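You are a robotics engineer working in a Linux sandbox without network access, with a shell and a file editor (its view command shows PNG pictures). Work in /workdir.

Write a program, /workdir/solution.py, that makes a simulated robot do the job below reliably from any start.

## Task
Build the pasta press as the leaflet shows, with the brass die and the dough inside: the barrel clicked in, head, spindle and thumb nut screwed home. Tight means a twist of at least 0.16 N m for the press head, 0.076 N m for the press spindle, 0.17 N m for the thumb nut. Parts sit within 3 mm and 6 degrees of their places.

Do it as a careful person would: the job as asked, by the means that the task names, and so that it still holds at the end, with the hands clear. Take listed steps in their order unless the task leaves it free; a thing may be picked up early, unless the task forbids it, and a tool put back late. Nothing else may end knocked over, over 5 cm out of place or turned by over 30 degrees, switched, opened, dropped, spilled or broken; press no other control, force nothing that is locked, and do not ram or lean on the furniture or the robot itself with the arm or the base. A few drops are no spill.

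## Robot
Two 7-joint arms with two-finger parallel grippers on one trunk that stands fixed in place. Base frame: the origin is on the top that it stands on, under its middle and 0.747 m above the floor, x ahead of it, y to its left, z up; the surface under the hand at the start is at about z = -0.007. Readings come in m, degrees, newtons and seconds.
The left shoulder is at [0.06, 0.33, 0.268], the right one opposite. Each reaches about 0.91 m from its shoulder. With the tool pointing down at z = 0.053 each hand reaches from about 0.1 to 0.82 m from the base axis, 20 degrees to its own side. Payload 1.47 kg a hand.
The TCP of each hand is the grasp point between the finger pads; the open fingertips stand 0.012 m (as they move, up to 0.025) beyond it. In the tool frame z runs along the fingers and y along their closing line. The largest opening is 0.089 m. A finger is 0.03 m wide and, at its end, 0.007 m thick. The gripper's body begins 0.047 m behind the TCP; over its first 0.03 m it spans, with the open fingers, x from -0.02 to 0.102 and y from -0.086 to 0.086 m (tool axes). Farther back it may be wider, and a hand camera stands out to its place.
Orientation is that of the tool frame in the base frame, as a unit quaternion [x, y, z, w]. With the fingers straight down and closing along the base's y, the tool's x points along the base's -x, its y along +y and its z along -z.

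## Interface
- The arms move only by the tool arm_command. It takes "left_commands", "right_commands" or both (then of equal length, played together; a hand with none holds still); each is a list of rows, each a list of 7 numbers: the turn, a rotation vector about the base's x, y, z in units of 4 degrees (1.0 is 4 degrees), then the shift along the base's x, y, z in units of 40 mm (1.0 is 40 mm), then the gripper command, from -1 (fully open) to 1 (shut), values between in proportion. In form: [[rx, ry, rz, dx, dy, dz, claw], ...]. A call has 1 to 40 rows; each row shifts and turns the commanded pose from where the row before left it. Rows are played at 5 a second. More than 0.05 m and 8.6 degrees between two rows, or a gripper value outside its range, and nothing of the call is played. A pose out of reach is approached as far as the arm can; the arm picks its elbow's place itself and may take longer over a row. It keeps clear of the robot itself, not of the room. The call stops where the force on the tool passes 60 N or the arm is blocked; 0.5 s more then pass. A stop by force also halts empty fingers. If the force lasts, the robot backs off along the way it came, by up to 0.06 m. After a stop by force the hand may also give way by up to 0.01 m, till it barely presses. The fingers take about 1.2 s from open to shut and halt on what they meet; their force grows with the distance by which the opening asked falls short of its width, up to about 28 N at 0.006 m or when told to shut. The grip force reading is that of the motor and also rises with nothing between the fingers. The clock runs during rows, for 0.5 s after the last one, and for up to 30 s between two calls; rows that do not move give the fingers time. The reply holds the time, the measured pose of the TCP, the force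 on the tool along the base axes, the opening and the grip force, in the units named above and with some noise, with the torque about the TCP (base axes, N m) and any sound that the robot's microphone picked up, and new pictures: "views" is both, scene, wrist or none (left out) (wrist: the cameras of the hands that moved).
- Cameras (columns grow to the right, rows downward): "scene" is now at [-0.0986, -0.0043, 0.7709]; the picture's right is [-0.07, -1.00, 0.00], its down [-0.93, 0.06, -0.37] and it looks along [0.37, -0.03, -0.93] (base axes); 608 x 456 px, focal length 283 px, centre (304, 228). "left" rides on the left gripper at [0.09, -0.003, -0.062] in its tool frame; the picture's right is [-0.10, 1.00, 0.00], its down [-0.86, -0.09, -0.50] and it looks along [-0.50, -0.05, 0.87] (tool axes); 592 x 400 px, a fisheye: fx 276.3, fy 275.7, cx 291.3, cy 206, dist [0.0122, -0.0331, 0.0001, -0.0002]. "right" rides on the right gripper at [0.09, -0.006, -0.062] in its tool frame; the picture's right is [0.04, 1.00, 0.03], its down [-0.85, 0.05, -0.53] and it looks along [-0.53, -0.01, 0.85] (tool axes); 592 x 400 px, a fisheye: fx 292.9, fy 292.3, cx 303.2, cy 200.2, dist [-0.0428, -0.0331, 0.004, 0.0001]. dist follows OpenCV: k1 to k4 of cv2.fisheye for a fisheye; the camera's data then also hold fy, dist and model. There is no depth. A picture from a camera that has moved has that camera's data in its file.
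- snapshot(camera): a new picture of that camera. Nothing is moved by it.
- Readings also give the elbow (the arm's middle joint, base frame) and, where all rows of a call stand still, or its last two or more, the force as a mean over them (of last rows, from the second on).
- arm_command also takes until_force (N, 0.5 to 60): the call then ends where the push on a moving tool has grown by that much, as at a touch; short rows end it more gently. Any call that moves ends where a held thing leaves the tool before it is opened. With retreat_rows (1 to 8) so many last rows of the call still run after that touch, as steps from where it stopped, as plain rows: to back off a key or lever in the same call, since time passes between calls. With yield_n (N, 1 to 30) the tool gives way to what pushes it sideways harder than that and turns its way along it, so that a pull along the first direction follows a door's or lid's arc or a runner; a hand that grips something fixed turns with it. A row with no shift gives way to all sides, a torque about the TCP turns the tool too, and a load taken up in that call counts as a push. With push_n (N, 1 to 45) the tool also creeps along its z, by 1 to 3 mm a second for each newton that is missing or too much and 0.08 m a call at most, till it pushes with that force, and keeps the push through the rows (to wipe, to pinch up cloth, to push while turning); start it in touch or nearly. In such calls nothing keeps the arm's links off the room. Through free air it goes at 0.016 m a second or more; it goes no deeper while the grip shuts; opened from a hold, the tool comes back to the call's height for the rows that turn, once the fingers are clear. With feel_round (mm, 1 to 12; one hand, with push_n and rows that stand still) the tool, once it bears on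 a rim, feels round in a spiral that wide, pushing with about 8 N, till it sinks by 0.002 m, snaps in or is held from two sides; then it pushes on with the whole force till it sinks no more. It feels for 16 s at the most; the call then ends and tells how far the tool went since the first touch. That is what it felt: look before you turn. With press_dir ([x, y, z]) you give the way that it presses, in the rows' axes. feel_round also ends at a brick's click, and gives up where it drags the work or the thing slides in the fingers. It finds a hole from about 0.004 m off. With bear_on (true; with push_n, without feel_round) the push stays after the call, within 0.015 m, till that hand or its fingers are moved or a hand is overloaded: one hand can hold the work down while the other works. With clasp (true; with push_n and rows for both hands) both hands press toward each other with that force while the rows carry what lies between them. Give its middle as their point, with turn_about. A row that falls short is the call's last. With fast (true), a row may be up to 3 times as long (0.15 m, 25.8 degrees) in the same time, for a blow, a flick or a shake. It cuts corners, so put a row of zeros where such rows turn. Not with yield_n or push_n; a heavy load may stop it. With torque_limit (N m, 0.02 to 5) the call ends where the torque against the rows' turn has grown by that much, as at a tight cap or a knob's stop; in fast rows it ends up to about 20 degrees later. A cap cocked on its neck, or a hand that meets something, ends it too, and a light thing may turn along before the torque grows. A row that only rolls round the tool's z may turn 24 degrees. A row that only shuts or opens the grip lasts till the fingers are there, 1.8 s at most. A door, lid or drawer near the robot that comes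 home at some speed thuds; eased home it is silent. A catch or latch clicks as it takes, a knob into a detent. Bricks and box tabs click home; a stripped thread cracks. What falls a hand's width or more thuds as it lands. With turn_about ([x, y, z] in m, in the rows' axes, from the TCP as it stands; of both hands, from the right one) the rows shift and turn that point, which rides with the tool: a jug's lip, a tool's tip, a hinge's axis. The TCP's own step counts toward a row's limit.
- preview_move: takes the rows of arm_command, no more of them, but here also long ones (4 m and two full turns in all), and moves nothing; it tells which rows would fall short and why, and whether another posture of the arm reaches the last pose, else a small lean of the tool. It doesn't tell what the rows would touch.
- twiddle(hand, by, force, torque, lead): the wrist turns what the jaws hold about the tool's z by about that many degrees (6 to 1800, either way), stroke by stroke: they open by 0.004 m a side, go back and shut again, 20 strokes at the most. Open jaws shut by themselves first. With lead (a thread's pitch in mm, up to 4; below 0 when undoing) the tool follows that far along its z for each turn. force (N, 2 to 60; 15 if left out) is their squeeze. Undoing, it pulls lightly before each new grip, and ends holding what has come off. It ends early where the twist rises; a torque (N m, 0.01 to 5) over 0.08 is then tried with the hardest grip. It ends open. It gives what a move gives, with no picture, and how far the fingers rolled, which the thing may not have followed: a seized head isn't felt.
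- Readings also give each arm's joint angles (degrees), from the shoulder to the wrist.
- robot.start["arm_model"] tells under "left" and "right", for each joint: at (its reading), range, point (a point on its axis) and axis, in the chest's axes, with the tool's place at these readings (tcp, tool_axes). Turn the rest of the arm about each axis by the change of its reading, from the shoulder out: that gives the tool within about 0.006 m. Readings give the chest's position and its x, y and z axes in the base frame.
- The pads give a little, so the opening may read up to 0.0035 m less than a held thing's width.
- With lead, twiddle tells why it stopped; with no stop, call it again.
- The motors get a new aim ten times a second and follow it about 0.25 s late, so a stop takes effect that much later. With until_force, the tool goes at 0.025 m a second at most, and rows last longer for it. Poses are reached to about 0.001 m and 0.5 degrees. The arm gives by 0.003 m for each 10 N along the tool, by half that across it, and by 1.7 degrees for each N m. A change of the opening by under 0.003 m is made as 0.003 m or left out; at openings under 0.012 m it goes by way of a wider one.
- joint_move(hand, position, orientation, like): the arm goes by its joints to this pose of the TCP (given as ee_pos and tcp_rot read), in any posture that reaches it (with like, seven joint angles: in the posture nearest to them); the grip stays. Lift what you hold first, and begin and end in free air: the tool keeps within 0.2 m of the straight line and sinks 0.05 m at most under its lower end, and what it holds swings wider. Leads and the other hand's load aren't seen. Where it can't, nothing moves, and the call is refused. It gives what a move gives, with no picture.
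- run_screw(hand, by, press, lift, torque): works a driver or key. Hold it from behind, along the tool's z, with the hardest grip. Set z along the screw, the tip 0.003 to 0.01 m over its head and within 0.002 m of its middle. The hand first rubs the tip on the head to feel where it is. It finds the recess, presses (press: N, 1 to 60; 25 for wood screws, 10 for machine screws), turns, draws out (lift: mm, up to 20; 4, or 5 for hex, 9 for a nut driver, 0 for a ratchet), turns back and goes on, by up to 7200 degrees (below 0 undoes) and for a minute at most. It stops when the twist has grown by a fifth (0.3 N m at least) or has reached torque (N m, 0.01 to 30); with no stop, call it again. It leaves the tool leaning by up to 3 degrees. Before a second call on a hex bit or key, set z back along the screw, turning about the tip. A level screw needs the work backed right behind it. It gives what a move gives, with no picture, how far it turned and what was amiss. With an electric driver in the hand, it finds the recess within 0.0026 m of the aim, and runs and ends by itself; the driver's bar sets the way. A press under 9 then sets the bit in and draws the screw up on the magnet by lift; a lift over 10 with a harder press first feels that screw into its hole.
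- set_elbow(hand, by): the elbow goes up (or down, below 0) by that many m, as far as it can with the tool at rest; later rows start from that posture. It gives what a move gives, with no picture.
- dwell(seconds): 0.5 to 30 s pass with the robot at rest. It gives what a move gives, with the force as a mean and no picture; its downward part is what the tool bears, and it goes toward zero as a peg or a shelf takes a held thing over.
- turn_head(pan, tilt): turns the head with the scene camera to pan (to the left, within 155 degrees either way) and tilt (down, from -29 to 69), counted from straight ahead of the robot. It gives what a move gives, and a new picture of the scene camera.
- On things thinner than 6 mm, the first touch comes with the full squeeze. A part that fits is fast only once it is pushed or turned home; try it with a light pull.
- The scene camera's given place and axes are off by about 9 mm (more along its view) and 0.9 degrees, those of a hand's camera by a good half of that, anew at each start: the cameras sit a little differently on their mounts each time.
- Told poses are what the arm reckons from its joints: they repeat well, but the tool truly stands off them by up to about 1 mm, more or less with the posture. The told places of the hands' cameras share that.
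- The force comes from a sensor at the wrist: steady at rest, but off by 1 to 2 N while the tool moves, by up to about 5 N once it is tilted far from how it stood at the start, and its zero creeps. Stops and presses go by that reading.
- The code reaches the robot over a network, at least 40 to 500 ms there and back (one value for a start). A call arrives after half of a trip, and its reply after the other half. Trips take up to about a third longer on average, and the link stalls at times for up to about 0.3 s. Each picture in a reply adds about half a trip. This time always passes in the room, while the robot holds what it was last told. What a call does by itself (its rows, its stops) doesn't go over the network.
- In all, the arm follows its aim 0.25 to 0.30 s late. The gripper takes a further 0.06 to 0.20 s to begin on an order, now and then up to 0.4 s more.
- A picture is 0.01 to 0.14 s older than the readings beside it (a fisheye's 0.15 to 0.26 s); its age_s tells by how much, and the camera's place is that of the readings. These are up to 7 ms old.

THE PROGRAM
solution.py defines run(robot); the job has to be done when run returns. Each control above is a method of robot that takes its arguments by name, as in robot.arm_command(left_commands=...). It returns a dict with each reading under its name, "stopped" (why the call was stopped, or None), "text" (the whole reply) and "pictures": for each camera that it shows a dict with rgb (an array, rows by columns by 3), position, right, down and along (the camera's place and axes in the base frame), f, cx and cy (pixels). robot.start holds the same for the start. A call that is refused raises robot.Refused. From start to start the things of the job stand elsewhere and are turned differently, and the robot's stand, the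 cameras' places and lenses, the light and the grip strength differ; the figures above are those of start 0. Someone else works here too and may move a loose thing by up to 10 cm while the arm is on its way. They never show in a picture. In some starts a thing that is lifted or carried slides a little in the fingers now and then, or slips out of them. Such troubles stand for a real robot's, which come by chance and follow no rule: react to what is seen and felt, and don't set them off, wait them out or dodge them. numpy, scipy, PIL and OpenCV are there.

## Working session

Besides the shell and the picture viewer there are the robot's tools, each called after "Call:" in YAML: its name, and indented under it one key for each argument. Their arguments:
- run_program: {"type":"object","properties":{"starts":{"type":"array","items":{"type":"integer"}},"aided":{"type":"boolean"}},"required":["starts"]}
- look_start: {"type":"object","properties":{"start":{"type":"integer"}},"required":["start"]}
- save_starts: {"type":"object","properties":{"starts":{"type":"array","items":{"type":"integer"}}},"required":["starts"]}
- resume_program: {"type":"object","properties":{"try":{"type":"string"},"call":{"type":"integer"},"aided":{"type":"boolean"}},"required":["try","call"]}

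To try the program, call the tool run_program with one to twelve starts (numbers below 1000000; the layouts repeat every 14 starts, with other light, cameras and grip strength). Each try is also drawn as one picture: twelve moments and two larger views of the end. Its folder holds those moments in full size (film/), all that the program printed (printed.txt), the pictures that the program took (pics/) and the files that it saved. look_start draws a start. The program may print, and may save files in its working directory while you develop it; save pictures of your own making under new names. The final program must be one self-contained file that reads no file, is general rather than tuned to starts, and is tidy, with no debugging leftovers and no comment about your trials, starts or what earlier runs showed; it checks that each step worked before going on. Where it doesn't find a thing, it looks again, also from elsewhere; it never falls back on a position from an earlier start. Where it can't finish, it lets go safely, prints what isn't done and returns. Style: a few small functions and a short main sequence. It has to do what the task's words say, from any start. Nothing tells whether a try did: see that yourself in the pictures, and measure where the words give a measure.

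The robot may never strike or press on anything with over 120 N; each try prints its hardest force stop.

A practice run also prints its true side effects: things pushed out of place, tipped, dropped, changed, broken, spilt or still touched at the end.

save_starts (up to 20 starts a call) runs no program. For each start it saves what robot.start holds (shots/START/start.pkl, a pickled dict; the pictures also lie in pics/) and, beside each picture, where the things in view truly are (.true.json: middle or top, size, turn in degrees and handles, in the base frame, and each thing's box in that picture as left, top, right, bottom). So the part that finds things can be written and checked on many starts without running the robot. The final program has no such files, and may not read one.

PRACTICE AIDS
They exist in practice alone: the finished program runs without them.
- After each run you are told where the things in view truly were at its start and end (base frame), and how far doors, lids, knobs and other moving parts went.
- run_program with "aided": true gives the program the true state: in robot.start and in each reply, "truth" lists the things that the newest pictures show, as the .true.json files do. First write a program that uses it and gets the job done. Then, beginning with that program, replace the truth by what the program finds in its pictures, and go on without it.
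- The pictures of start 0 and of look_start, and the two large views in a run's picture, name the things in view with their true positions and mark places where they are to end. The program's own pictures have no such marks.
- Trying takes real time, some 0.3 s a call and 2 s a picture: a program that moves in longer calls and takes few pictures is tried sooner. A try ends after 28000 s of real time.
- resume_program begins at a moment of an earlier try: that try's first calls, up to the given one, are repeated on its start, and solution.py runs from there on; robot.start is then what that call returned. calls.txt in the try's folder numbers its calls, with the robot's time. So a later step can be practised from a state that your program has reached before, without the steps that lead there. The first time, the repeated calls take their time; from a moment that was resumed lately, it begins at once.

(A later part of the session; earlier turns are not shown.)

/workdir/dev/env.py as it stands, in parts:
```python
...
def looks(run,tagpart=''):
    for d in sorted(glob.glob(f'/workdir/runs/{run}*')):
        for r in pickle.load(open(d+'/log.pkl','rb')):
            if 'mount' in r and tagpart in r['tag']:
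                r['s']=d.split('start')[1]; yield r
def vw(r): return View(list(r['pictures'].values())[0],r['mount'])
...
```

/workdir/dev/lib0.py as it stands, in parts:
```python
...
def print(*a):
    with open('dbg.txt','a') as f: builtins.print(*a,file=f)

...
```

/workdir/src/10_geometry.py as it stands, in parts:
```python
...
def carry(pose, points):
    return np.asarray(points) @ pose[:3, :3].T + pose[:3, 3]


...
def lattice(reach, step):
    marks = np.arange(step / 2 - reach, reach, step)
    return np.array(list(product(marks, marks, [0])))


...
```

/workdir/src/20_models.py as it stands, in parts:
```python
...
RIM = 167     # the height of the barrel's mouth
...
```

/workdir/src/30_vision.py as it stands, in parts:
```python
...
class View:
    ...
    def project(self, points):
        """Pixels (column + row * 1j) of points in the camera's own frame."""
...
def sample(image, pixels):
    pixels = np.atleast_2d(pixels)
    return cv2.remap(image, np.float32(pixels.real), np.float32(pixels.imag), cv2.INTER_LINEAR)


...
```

View /workdir/tmp/a.png

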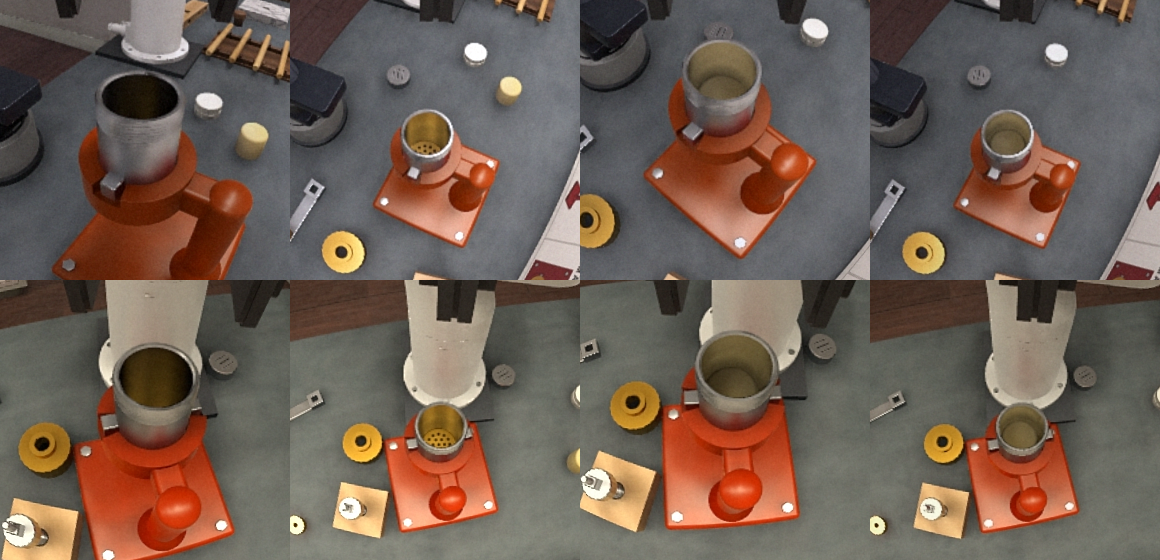

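```bash
cd /workdir && grep -c REFUSED runs/030_*/dbg.txt | sed 's/.*start//;s/.dbg.txt//' | tr '\n' ' '; grep -h REFUSED runs/030_*/dbg.txt | cut -d' ' -f3- | sort | uniq -c | cut -c1-200; grep -h PREVIEW runs/030_*/dbg.txt | sed -E 's/.*\(row [0-9]+: ([^;]*);.*/\1/' | sort | uniq -c; grep -c PREVIEW runs/030_*/dbg.txt | sed 's/.*start//;s/.dbg.txt//' | tr '\n' ' '; grep -ho "heard: [a-z, ]*" runs/030_*/dbg.txt | cut -c1-12| sort | uniq -c
cat > tmp/t30.py <<'E'
exec(open('/workdir/dev/env.py').read())
O={}
for r in looks('030','install/look'):
    if r['cur'] in ('barrel','brass die','dough','piston'):
        v=vw(r); R,G,B=sample(v.rgb,v.project(carry(inv(v.pose)@r['stand'],lattice(11,2)+(0,0,RIM))))[0].T+10
        O.setdefault(r['s'],[]).append('%.2f/%.2f/%d'%(np.median((G-B)/(G+B)),np.median((R-G)/(R+G)),np.median(G)))
for s in O: print(s,*O[s])
E
python tmp/t30.py
```

```text
100:1 102:1 104:0 105:4 107:0 109:0 111:0 112:0 115:0 120:0 127:0 145:0       6 REFUSED it found no way there; nothing moved
     52 the arm would meet the other arm
      5 the arm would meet the robot's body
100:19 102:0 104:4 105:32 107:0 109:1 111:1 112:0 115:0 120:0 127:0 145:0       1 heard: pop
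     12 heard: snap
      3 heard: thud
      1 heard: thud 
100 0.01/0.27/71 0.37/0.13/107 0.16/0.07/96 0.01/0.02/207
102 -0.00/0.33/70 0.42/0.22/102 0.19/0.14/107 0.05/0.07/221
104 0.08/0.30/55 0.48/0.15/109 0.21/0.07/95
105 0.04/0.25/83 0.37/0.15/134 0.18/0.07/119 0.05/0.03/217
107 0.02/0.25/73 0.41/0.13/111 0.13/0.06/98
109 -0.00/0.21/79 0.32/0.12/123 0.15/0.06/107 0.01/0.01/233
111 0.01/0.35/54
112 0.08/0.30/48 0.48/0.10/115 0.20/0.01/99
115 0.00/0.27/65 0.43/0.17/97 0.17/0.08/92
120 -0.04/0.28/66 0.38/0.16/103
127 0.05/0.24/64 0.42/0.10/90 0.20/0.04/86 0.02/-0.01/197
145 0.02/0.31/64 0.37/0.15/84
```

```bash
cd /workdir && ls && wc -l src/* dev/*
```

```text
build.sh
dev
pics
runs
shots
solution.py
src
start0
tmp
  143 src/10_geometry.py
   44 src/20_models.py
  110 src/30_vision.py
   49 src/40_search.py
  150 src/50_arm.py
  165 src/60_bench.py
  167 src/70_steps.py
   32 dev/ba.py
   32 dev/e1.py
   20 dev/e10.py
   52 dev/e11.py
   29 dev/e12.py
   26 dev/e13.py
   28 dev/e2.py
   25 dev/e3.py
   31 dev/e4.py
   37 dev/e5.py
   32 dev/e6.py
   29 dev/e7.py
   24 dev/e8.py
   27 dev/e9.py
   74 dev/env.py
   39 dev/geo.py
   44 dev/hook.py
    2 dev/lg.sh
  129 dev/lib0.py
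   20 dev/lib1.py
   36 dev/m1.py
    9 dev/m2.py
   12 dev/rep.py
   26 dev/s1.py
    2 dev/sm.sh
   26 dev/tail.py
   26 dev/x1.py
 1697 total
```

```bash
cd /workdir && cat src/10_geometry.py src/20_models.py
```

```text
"""Builds the pasta press: barrel, brass die, dough, piston, head, spindle, crank, thumb nut.

Lengths are in millimetres and angles in degrees; a pose is a 4 x 4 matrix in the base frame.
"""
from contextlib import suppress
from dataclasses import dataclass
from functools import partial
from itertools import islice, product

import cv2
import numpy as np
from numpy.linalg import inv, norm
from scipy.spatial.transform import Rotation


class Trouble(Exception):
    """A step did not go as intended."""


# ---------------------------------------------------------------- geometry

def frame(shift=(0, 0, 0), turn=(0, 0, 0)):
    """The pose with this origin and this rotation vector."""
    pose = np.eye(4)
    pose[:3, :3] = cv2.Rodrigues(np.radians(np.array(turn, float)))[0]
    pose[:3, 3] = shift
    return pose


def stance(place=(0, 0, 0), heading=0, lean=0):
    """The pose whose x points to a heading and whose z leans that way."""
    return frame(place, (0, 0, heading)) @ frame(turn=(0, lean, 0))


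def raised(pose, by):
    return frame((0, 0, by)) @ pose


def carry(pose, points):
    return np.asarray(points) @ pose[:3, :3].T + pose[:3, 3]


def turn_of(pose):
    return np.degrees(cv2.Rodrigues(pose[:3, :3])[0].ravel())


def bearing(vector):
    return np.degrees(np.arctan2(vector[1], vector[0]))


def wrapped(angle, period=360):
    return (angle + period / 2) % period - period / 2


def lattice(reach, step):
    marks = np.arange(step / 2 - reach, reach, step)
    return np.array(list(product(marks, marks, [0])))


def slopes_of(function, numbers):
    here = function(numbers)
    return 1000 * np.transpose([function(numbers + nudge) - here for nudge in np.eye(len(numbers)) / 1000])


def line(start, end):
    """Points along an edge, and the edge's direction at each."""
    along = np.subtract(end, start, dtype=float)
    count = int(np.clip(norm(along) / 3, 3, 12))
    points = start + np.outer((np.arange(count) + 1) / (count + 1), along)
    return np.c_[points, np.tile(along / norm(along), (count, 1))]


@dataclass
class Tube:
    """An upright cylinder, hollow if it has a bore."""
    radius: float
    foot: float
    top: float
    bore: float = 0
    x: float = 0
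    y: float = 0
    fillet: float = 0

    def distance(self, p):
        r = np.hypot(p[..., 0] - self.x, p[..., 1] - self.y)
        ends = np.maximum(p[..., 2] - self.top, self.foot - p[..., 2])
        solid = corner(r - self.radius + self.fillet, ends + self.fillet) - self.fillet
        return np.maximum(solid, self.bore - r) if self.bore else solid

    def edges(self, eye):
        toward = complex(eye[0] - self.x, eye[1] - self.y)
        for r, (z, up) in product(filter(None, (self.radius, self.bore)), ((self.foot, -1), (self.top, 1))):
            out = np.exp(1j * np.linspace(0, 2 * np.pi, 12 + int(r), endpoint=False))
            grazed = abs(eye[2] - z) + 1j * abs((toward / out).real - r)
            cut = (1 + 1j - grazed / abs(grazed)) * self.fillet * (r == self.radius)
            rim = complex(self.x, self.y) + out * (r - cut.real)
            yield np.stack([rim.real, rim.imag, z - up * cut.imag, -out.imag, out.real, 0 * out.real], 1)
        for side in (-1, 1) * bool(abs(toward) > self.radius):
            a = np.angle(toward) + side * np.arccos(self.radius / abs(toward))
            x, y = self.x + self.radius * np.cos(a), self.y + self.radius * np.sin(a)
            yield line((x, y, self.foot), (x, y, self.top))


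@dataclass
class Box:
    """A block that lies along x, evenly about y = 0."""
    back: float
    front: float
    half: float
    foot: float
    top: float

    def distance(self, p):
        side = corner(np.maximum(p[..., 0] - self.front, self.back - p[..., 0]),
                      abs(p[..., 1]) - self.half)
        return corner(side, np.maximum(p[..., 2] - self.top, self.foot - p[..., 2]))

    def edges(self, eye):
        ends = list(product((self.back, self.front), (-self.half, self.half), (self.foot, self.top)))
        for i, bit in product(range(8), (1, 2, 4)):
            if not i & bit:
                yield line(ends[i], ends[i | bit])


def corner(a, b):
    """Joins the signed distances to two faces that meet at a right angle."""
    return np.hypot(np.maximum(a, 0), np.maximum(b, 0)) + np.minimum(np.maximum(a, b), 0)


def distance(shape, points):
    return np.min([solid.distance(points) for solid in shape], axis=0)


def outline(shape, eye, cover=()):
    """The edge points of a shape that can be seen from the eye, with their directions."""
    edges = np.vstack([edge for solid in shape for edge in solid.edges(eye)])
    rays = eye - edges[:, :3]
    rays /= norm(rays, axis=1, keepdims=True)
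    steps = edges[:, None, :3] + rays[:, None] * np.geomspace(1, 130, 36)[:, None]
    seen = edges[distance([*shape, *cover], steps).min(1) > -0.05]
    return seen[:, :3], seen[:, 3:]


# ---------------------------------------------------------------- the press

@dataclass(eq=False)
class Kind:
    """A thing at its nominal size, as it stands upright on the bench."""
    name: str
    shape: list
    base: tuple = ()          # what it stands in
    red: tuple = (-1, 1)      # the range of red against green on its top
    yellow: tuple = (-1, 1)   # the range of green against blue there
    mottle: tuple = (0, 9)    # the range of the unevenness of the brightness there
    period: int = 0           # the turn after which it looks the same; 0 if it is round
    holds: tuple = ()         # for each place to take it: x, the fingertips' height, its width
    heights: tuple = ()       # its height in the press at first touch, when entered, and at home


RING = Tube(33.7, 100.1, 124.8, 22.85)
BOLTS = [Tube(4.9, 14.9, 15.1, 0, 20 + x, y) for x, y in product((-51.85, 51.85), repeat=2)]
CASTING = [Box(-44, 84, 64, 0, 10), Tube(13, 10, 120, 0, 58), Box(30, 50, 9, 102, 120)]
SQUARE = Box(-4.5, 4.5, 4.5, 79, 90)
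SOCKET = Box(-80.2, -69.8, 5.2, 10.2, 10.3)
RIM = 167     # the height of the barrel's mouth
THROW = 75    # from the crank's hub to its knob

STAND = Kind('stand', [RING, *BOLTS, *CASTING], red=(0.3, 1), period=360)
BARREL = Kind('barrel', [Tube(21.3, 0, 85, 18.5), Box(21, 30.5, 4.5, 35, 46), Box(-30.5, -21, 4.5, 35, 46)],
              period=180, holds=[(0, 59, 43)], heights=(125, 83, 82))
DIE = Kind('brass die', [Tube(17.6, 0, 16, fillet=1)], yellow=(0.22, 1),
           holds=[(0, 8.5, 36)], heights=(RIM, 162, 86))
SPARE = Kind('steel die', DIE.shape, yellow=(-1, 0.06), mottle=(0.05, 9))
DOUGH = Kind('dough', [Tube(17, 0, 33.7, fillet=4)], yellow=(0.13, 0.35), mottle=(0, 0.04),
             holds=[(0, 16, 34)], heights=(RIM, 157, 102))
PISTON = Kind('piston', [Tube(18, 0, 19.7, fillet=1)], yellow=(-1, 0.06), mottle=(0, 0.02),
              holds=[(0, 11, 36)], heights=(RIM, 161, 136.5))
HEAD = Kind('head', [Tube(26.5, 0, 21, 7.4), Tube(13, 21, 28, 7.4)],
            holds=[(0, 3, 52), (0, 13, 52)], heights=(RIM, 160, 153))
SPINDLE = Kind('spindle', [Tube(13, 64, 79, fillet=1), Tube(6.7, 6, 64), SQUARE, Tube(2.3, 90, 104)],
               base=[Box(-30, 30, 30, 0, 32)], period=90, holds=[(0, 56, 26)], heights=(177, 176, 151))
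CRANK = Kind('crank', [Tube(12, 4, 44, fillet=5), Box(-86, -64, 11, 0, 10.2), Box(-64, 5, 8.4, 0, 5), SOCKET],
             period=360, holds=[(-THROW, 3, 22), (-63, 3, 22), (-45, 2, 17), (-33, 2, 17)], heights=(255, 230, 230))
NUT = Kind('thumb nut', [Tube(12.6, 0, 15, 3)], holds=[(0, 4, 25)], heights=(255, 249, 240))
PARTS = [BARREL, DIE, DOUGH, PISTON, HEAD, SPINDLE, CRANK, NUT]
```

```bash
cd /workdir && cat src/30_vision.py src/40_search.py src/50_arm.py
```

```text
# ---------------------------------------------------------------- seeing

class View:
    """A picture, its lens, and the edges in it."""

    def __init__(self, picture, mount=np.eye(4)):
        self.lens = picture
        told = np.eye(4)
        told[:3, :3] = np.transpose([picture[axis] for axis in ('right', 'down', 'along')])
        self.pose = frame(1000 * np.array(picture['position']), turn_of(told)) @ mount
        self.rgb = cv2.GaussianBlur(np.float32(picture['rgb']), None, 0.9)
        dy, dx = np.gradient(self.rgb, axis=(0, 1))
        energy = (dx * dx + dy * dy).sum(2)
        self.grain = np.sqrt(np.percentile(energy[self.rgb.max(2) > 25], 40)) + 0.3
        doubled = np.dstack([(dx * dx - dy * dy).sum(2), 2 * (dx * dy).sum(2)])
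        self.grains = doubled / np.float32(energy + (2.5 * self.grain) ** 2)[..., None]

    def project(self, points):
        """Pixels (column + row * 1j) of points in the camera's own frame."""
        lens, side = self.lens, points[..., 0] + 1j * points[..., 1]
        angle = np.arctan2(abs(side), points[..., 2]).clip(0, 1.4)
        if 'dist' in lens:
            radius = angle * np.polyval([*lens['dist'][::-1], 1], angle ** 2)
        else:
            radius = np.tan(angle)
        side = side * radius / (abs(side) + 1e-9)
        return (lens['f'] * side.real + lens['cx'] - 0.5
                + 1j * (lens.get('fy', lens['f']) * side.imag + lens['cy'] - 0.5))

    def trace(self, local, shape, cover=()):
        """Visible edge points of a shape at a pose in the camera's frame, their pixels and normals."""
        points, along = outline(shape, inv(local)[:3, 3], cover)
        pixels = self.project(carry(local, points))
        normals = 1j * (self.project(carry(local, points + along)) - pixels)
        return points, pixels, normals / (abs(normals) + 1e-9)


def sample(image, pixels):
    pixels = np.atleast_2d(pixels)
    return cv2.remap(image, np.float32(pixels.real), np.float32(pixels.imag), cv2.INTER_LINEAR)


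def sized(scale):
    return np.diag([scale, scale, scale, 1])


def agreement(view, pixels, normals):
    """For each row of pixels: how well the picture's edges there lie across the normals."""
    grains = sample(view.grains, pixels).view(np.complex64)[..., 0]
    return (grains @ normals ** -2).real / len(normals)


def nearest_edges(view, pixels, normals, reach):
    """Where the picture has an edge near each pixel of an outline, and how far to trust it."""
    if reach > 4:
        shifts = lattice(reach, 1.5) @ (1, 1j, 0)
        pixels = pixels + shifts[agreement(view, pixels + shifts[:, None], normals).argmax()]
        reach = 3 + reach // 5
    steps = np.arange(-reach - 1, reach + 1.1, 0.5)
    colours = sample(view.rgb, pixels[:, None] + normals[:, None] * steps)
    slope = norm(colours[:, 2:] - colours[:, :-2], axis=2)
    before, here, after, steps = slope[:, :-2], slope[:, 1:-1], slope[:, 2:], steps[2:-2]
    merit = ((here >= before) & (here > after)) * here ** 2 / (here ** 2 + (5 * view.grain) ** 2)
    best = np.arange(len(pixels)), (merit * np.exp(-(steps / reach) ** 2)).argmax(1)
    bend = np.minimum(before[best] - 2 * here[best] + after[best], -1e-6)
    offset = steps[best[1]] + (0.25 * (before[best] - after[best]) / bend).clip(-0.5, 0.5)
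    return pixels + normals * offset, merit[best]


def fit(shape, pose, views, slack, reach=4, cover=()):
    """Draws a shape's outline onto the edges in the views.

    slack tells how far each number may change: the shift and the turn in the shape's own axes,
    then perhaps its size and the shift and the turn of the camera on its mount.
    Gives the pose, the camera's correction and the share of the outline that lies on edges.
    """
    slack = np.r_[slack, np.zeros(13 - len(slack))]
    free = np.flatnonzero(slack)

    def unpack(numbers):
        x = np.zeros(13)
        x[free] = numbers * slack[free]
        return pose @ frame(x[:3], x[3:6]) @ sized(1 + x[6]), frame(x[7:10], x[10:])

    def misses(numbers):
        placed, mount = unpack(numbers)
        return np.concatenate([
            ((view.project(carry(inv(view.pose @ mount) @ placed, points)) - found) / normals).real
            for view, points, normals, found, _ in matches])

    numbers = np.zeros(len(free))
    for span in np.geomspace(reach, 1, 8):
        placed, mount = unpack(numbers)
        matches = []
        for view in views:
            local = inv(view.pose @ mount) @ placed
            points, pixels, normals = view.trace(local, shape, cover)
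            width = max(2, round(span * view.lens['f'] / norm(local[:3, 3])))
            matches.append((view, points, normals, *nearest_edges(view, pixels, normals, width)))
        trust = np.concatenate([match[-1] for match in matches])
        miss, slopes = misses(numbers), slopes_of(misses, numbers)
        step = 0 * numbers
        for _ in range(5):
            weights = trust / (1 + (4 * (miss + slopes @ step) / width) ** 2)
            step = -np.linalg.solve(slopes.T * weights @ slopes + np.eye(len(free)),
                                    slopes.T @ (weights * miss) + numbers)
        numbers = numbers + step
    return *unpack(numbers), np.mean(np.sqrt(trust) / (1 + (2 * misses(numbers) / width) ** 4))


def outside(value, limits):
    return abs(value - value.clip(*limits))


def contour(shape, pose, shifts, view):
    """How well a view shows the outline of a shape at each shift from the pose."""
    local = inv(view.pose) @ pose
    points, _, normals = view.trace(local, shape)
    moves = (shifts @ view.pose[:3, :3])[:, None]
    return agreement(view, view.project(np.float32(carry(local, points) + moves)), normals)


def likeness(kind, shape, pose, shifts, views):
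    """How well the views show this shape, in the kind's colour, at each shift from the pose."""
    face = shape[0]
    spiral = np.exp(2.4j * np.arange(24)) * np.linspace(face.bore, face.radius, 40)[8:32]
    spots = np.c_[spiral.real, spiral.imag, np.full(24, face.top)]
    total, weight = np.zeros(len(shifts)), 1000 ** -2
    for view in views:
        local = inv(view.pose) @ pose
        moves = (shifts @ view.pose[:3, :3])[:, None]
        r, g, b = sample(view.rgb, view.project(carry(local, spots) + moves)).T + 10
        near = (r + g + b > 70).mean(0) / norm(local[:3, 3]) ** 2
        if near.any():
            off = (outside((r - g) / (r + g), kind.red) + outside((g - b) / (g + b), kind.yellow)
                   + 3 * outside(g.std(0) / g.mean(0), kind.mottle))
            total += near * contour(shape, pose, shifts, view) * np.exp(-(off / 0.1) ** 2).mean(0)
            weight += near
    return total / weight


def ranked(kind, shape, poses, shifts, views):
    """Each pose at its best shift, with its score; the best come first."""
    scores = [likeness(kind, shape, pose, shifts, views) for pose in poses]
    found = [(score.max(), frame(shifts[score.argmax()]) @ pose) for score, pose in zip(scores, poses)]
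    return sorted(found, key=lambda entry: -entry[0])


def search(kind, views, centre, reach):
    """The likeliest poses of a thing round a centre: first by its round core, then by all of it."""
    core = [solid for solid in kind.shape if isinstance(solid, Tube) and not solid.x]
    tiles = [frame(shift) @ centre for shift in lattice(reach, 60)]
    found = []
    for _, pose in ranked(kind, core, tiles, lattice(30, 3), views)[:4]:
        turns = [pose @ stance(heading=turn) for turn in range(0, kind.period or 1, 6)]
        found += ranked(kind, [*kind.shape, *kind.base], turns, lattice(7, 2), views)[:1]
    return sorted(found, key=lambda entry: -entry[0])


# ---------------------------------------------------------------- the arms

TIPS = frame((0, 0, 24.5), (180, 0, 0))   # the hand's frame: at the fingertips, z up, x to the camera
CRUISE = 320                              # the height at which the fingertips clear everything
WIDEST = 88.9
BACKDROP = 355                            # how far behind the ring an elbow is still off the wall


class Arm:
    """One arm with its gripper and its camera."""

    def __init__(self, robot, side, stand):
        self.robot, self.side, self.reply = robot, side, robot.start
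        self.model = robot.start['arm_model'][side]
        self.chest = 1000 * np.array(robot.start['chest position'])
        self.pivots = self.chest + 1000 * np.array(self.model['point'])
        self.stand = stand
        self.mount = np.eye(4)
        self.opening = WIDEST

    def reading(self, name):
        return np.array(self.reply[f'{self.side}_{name}'])

    @property
    def pose(self):
        turn = Rotation.from_quat(self.reading('tcp_rot')).as_rotvec(degrees=True)
        return frame(1000 * self.reading('ee_pos'), turn) @ TIPS

    @property
    def width(self):
        return 1000 * self.reading('gripper_width')

    @property
    def scale(self):
        return norm(self.stand[:, 0])

    def above(self, pose):
        return self.pose[2, 3] - pose[2, 3]

    def span(self, pose):
        return norm(pose[:2, 3] - self.pivots[0][:2])

    def outward(self, pose):
        return bearing(pose[:3, 3] - self.pivots[0])

    def forward(self, joints):
        """The hand's pose and the two ends of the elbow at these joint angles."""
        hand = np.eye(4)
        hand[:3] = np.c_[np.transpose(self.model['tool_axes']), self.chest + 1000 * np.array(self.model['tcp'])]
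        axes = np.array(self.model['axis'])
        elbow = self.pivots[3] + np.outer((-15, 85) if self.side == 'left' else (15, -85), axes[3])
        for i in reversed(range(7)):
            swing = frame(turn=axes[i] * (joints[i] - self.model['at'][i]))
            swing[:3, 3] = self.pivots[i] - carry(swing, self.pivots[i])
            hand, elbow = swing @ hand, carry(swing, elbow) if i < 3 else elbow
        return hand @ TIPS, elbow

    def solve(self, goal):
        """Joint angles that give a pose with the elbow up and off the wall, or None."""
        def misses(joints):
            hand, elbow = self.forward(joints)
            behind = (elbow - self.stand[:3, 3]) @ self.stand[:3, 0] / self.scale
            return np.r_[hand[:3, 3] - goal[:3, 3], 3 * turn_of(inv(goal) @ hand),
                         0.1 * np.maximum(behind - BACKDROP, 0), 0.02 * joints[2]]

        sign, out = (-1 if self.side == 'left' else 1), self.outward(goal)
        joints = np.array([sign * out, -10, 0, 120, 0, 70, sign * wrapped(out - bearing(goal[:, 0]))])
        for damping in np.geomspace(0.001, 0.5, 18):
            slopes = slopes_of(misses, joints)
            step = -np.linalg.solve(slopes.T @ slopes + damping * np.eye(7), slopes.T @ misses(joints))
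            joints += step * 20 / max(20, abs(step).max())
        low, high = (np.array(self.model['range']) + (4, -4)).T
        if norm(misses(joints)[:-1]) < 1 and all(low < joints) and all(joints < high):
            return joints

    def reaches(self, goal):
        return self.solve(goal) is not None and self.solve(cruising(goal)) is not None

    def call(self, control, **how):
        self.reply = getattr(self.robot, control)(**how)
        if 'left the tool' in self.reply['text']:
            raise Trouble('it slipped out of the fingers')

    def rows(self, goal, pace):
        start, end = self.pose @ inv(TIPS), goal @ inv(TIPS)
        turn, shift = turn_of(end @ inv(start)), end[:3, 3] - start[:3, 3]
        count = min(int(max(norm(shift) / pace, norm(turn) / 8)) + 1, 38)
        return [np.r_[turn / 4, shift / 40] / count] * count + [np.zeros(6)] * 2

    def commands(self, rows):
        claw = np.clip(1 - 2 * self.opening / WIDEST, -1, 1)
        return {f'{self.side}_commands': [np.r_[row, claw].tolist() for row in rows]}

    def move(self, goal, pace=30):
        """Goes straight to a pose through free air, by so many millimetres a row."""
        for allowed in (1, 6):
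            self.call('arm_command', **self.commands(self.rows(goal, pace)))
            if norm(self.pose[:3, 3] - goal[:3, 3]) < allowed:
                return
            if self.reply['stopped']:
                break
        raise Trouble(f'the {self.side} arm fell short')

    def feel(self, goal, pace, force):
        """Goes toward a pose till it meets a force. Gives how far above the pose it ends."""
        self.call('arm_command', **self.commands(self.rows(goal, pace)), until_force=force)
        return self.above(goal)

    def can_move(self, goal):
        return self.robot.preview_move(**self.commands(self.rows(goal, 60)))['text'].startswith('every row')

    def rest(self, **how):
        self.call('arm_command', **self.commands([np.zeros(6)] * 3), **how)

    def grip(self, opening):
        self.opening = opening
        self.rest()

    def look(self):
        self.rest(views='wrist')
        return View(self.reply['pictures'][self.side], self.mount)

    def rise(self):
        if self.pose[2, 3] < CRUISE - 10:
            self.move(cruising(self.pose))

    def swing(self, goal, joints):
        tool = goal @ inv(TIPS)
        self.call('joint_move', hand=self.side, position=(tool[:3, 3] / 1000).tolist(), like=joints.tolist(),
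                  orientation=Rotation.from_matrix(tool[:3, :3]).as_quat().tolist())

    def travel(self, goal):
        """Rises and swings to above a pose, not rolling the wrist beside the mast. Tells if it got there."""
        self.rise()
        goal = cruising(goal)
        start, end = self.reading('joint angles'), self.solve(goal)
        here, there = norm(self.pose[:2, 3]), norm(goal[:2, 3])
        if end is not None:
            via = np.r_[start[:6], end[6]] if here > there else np.r_[end[:6], start[6]]
            with suppress(self.robot.Refused):
                if min(here, there) < 175:
                    self.swing(self.forward(via)[0], via)
                self.swing(goal, end)
        return np.allclose(self.pose[:3, 3], goal[:3, 3], atol=8) and norm(turn_of(inv(goal) @ self.pose)) < 4


def cruising(pose):
    return raised(pose, CRUISE - pose[2, 3])
```

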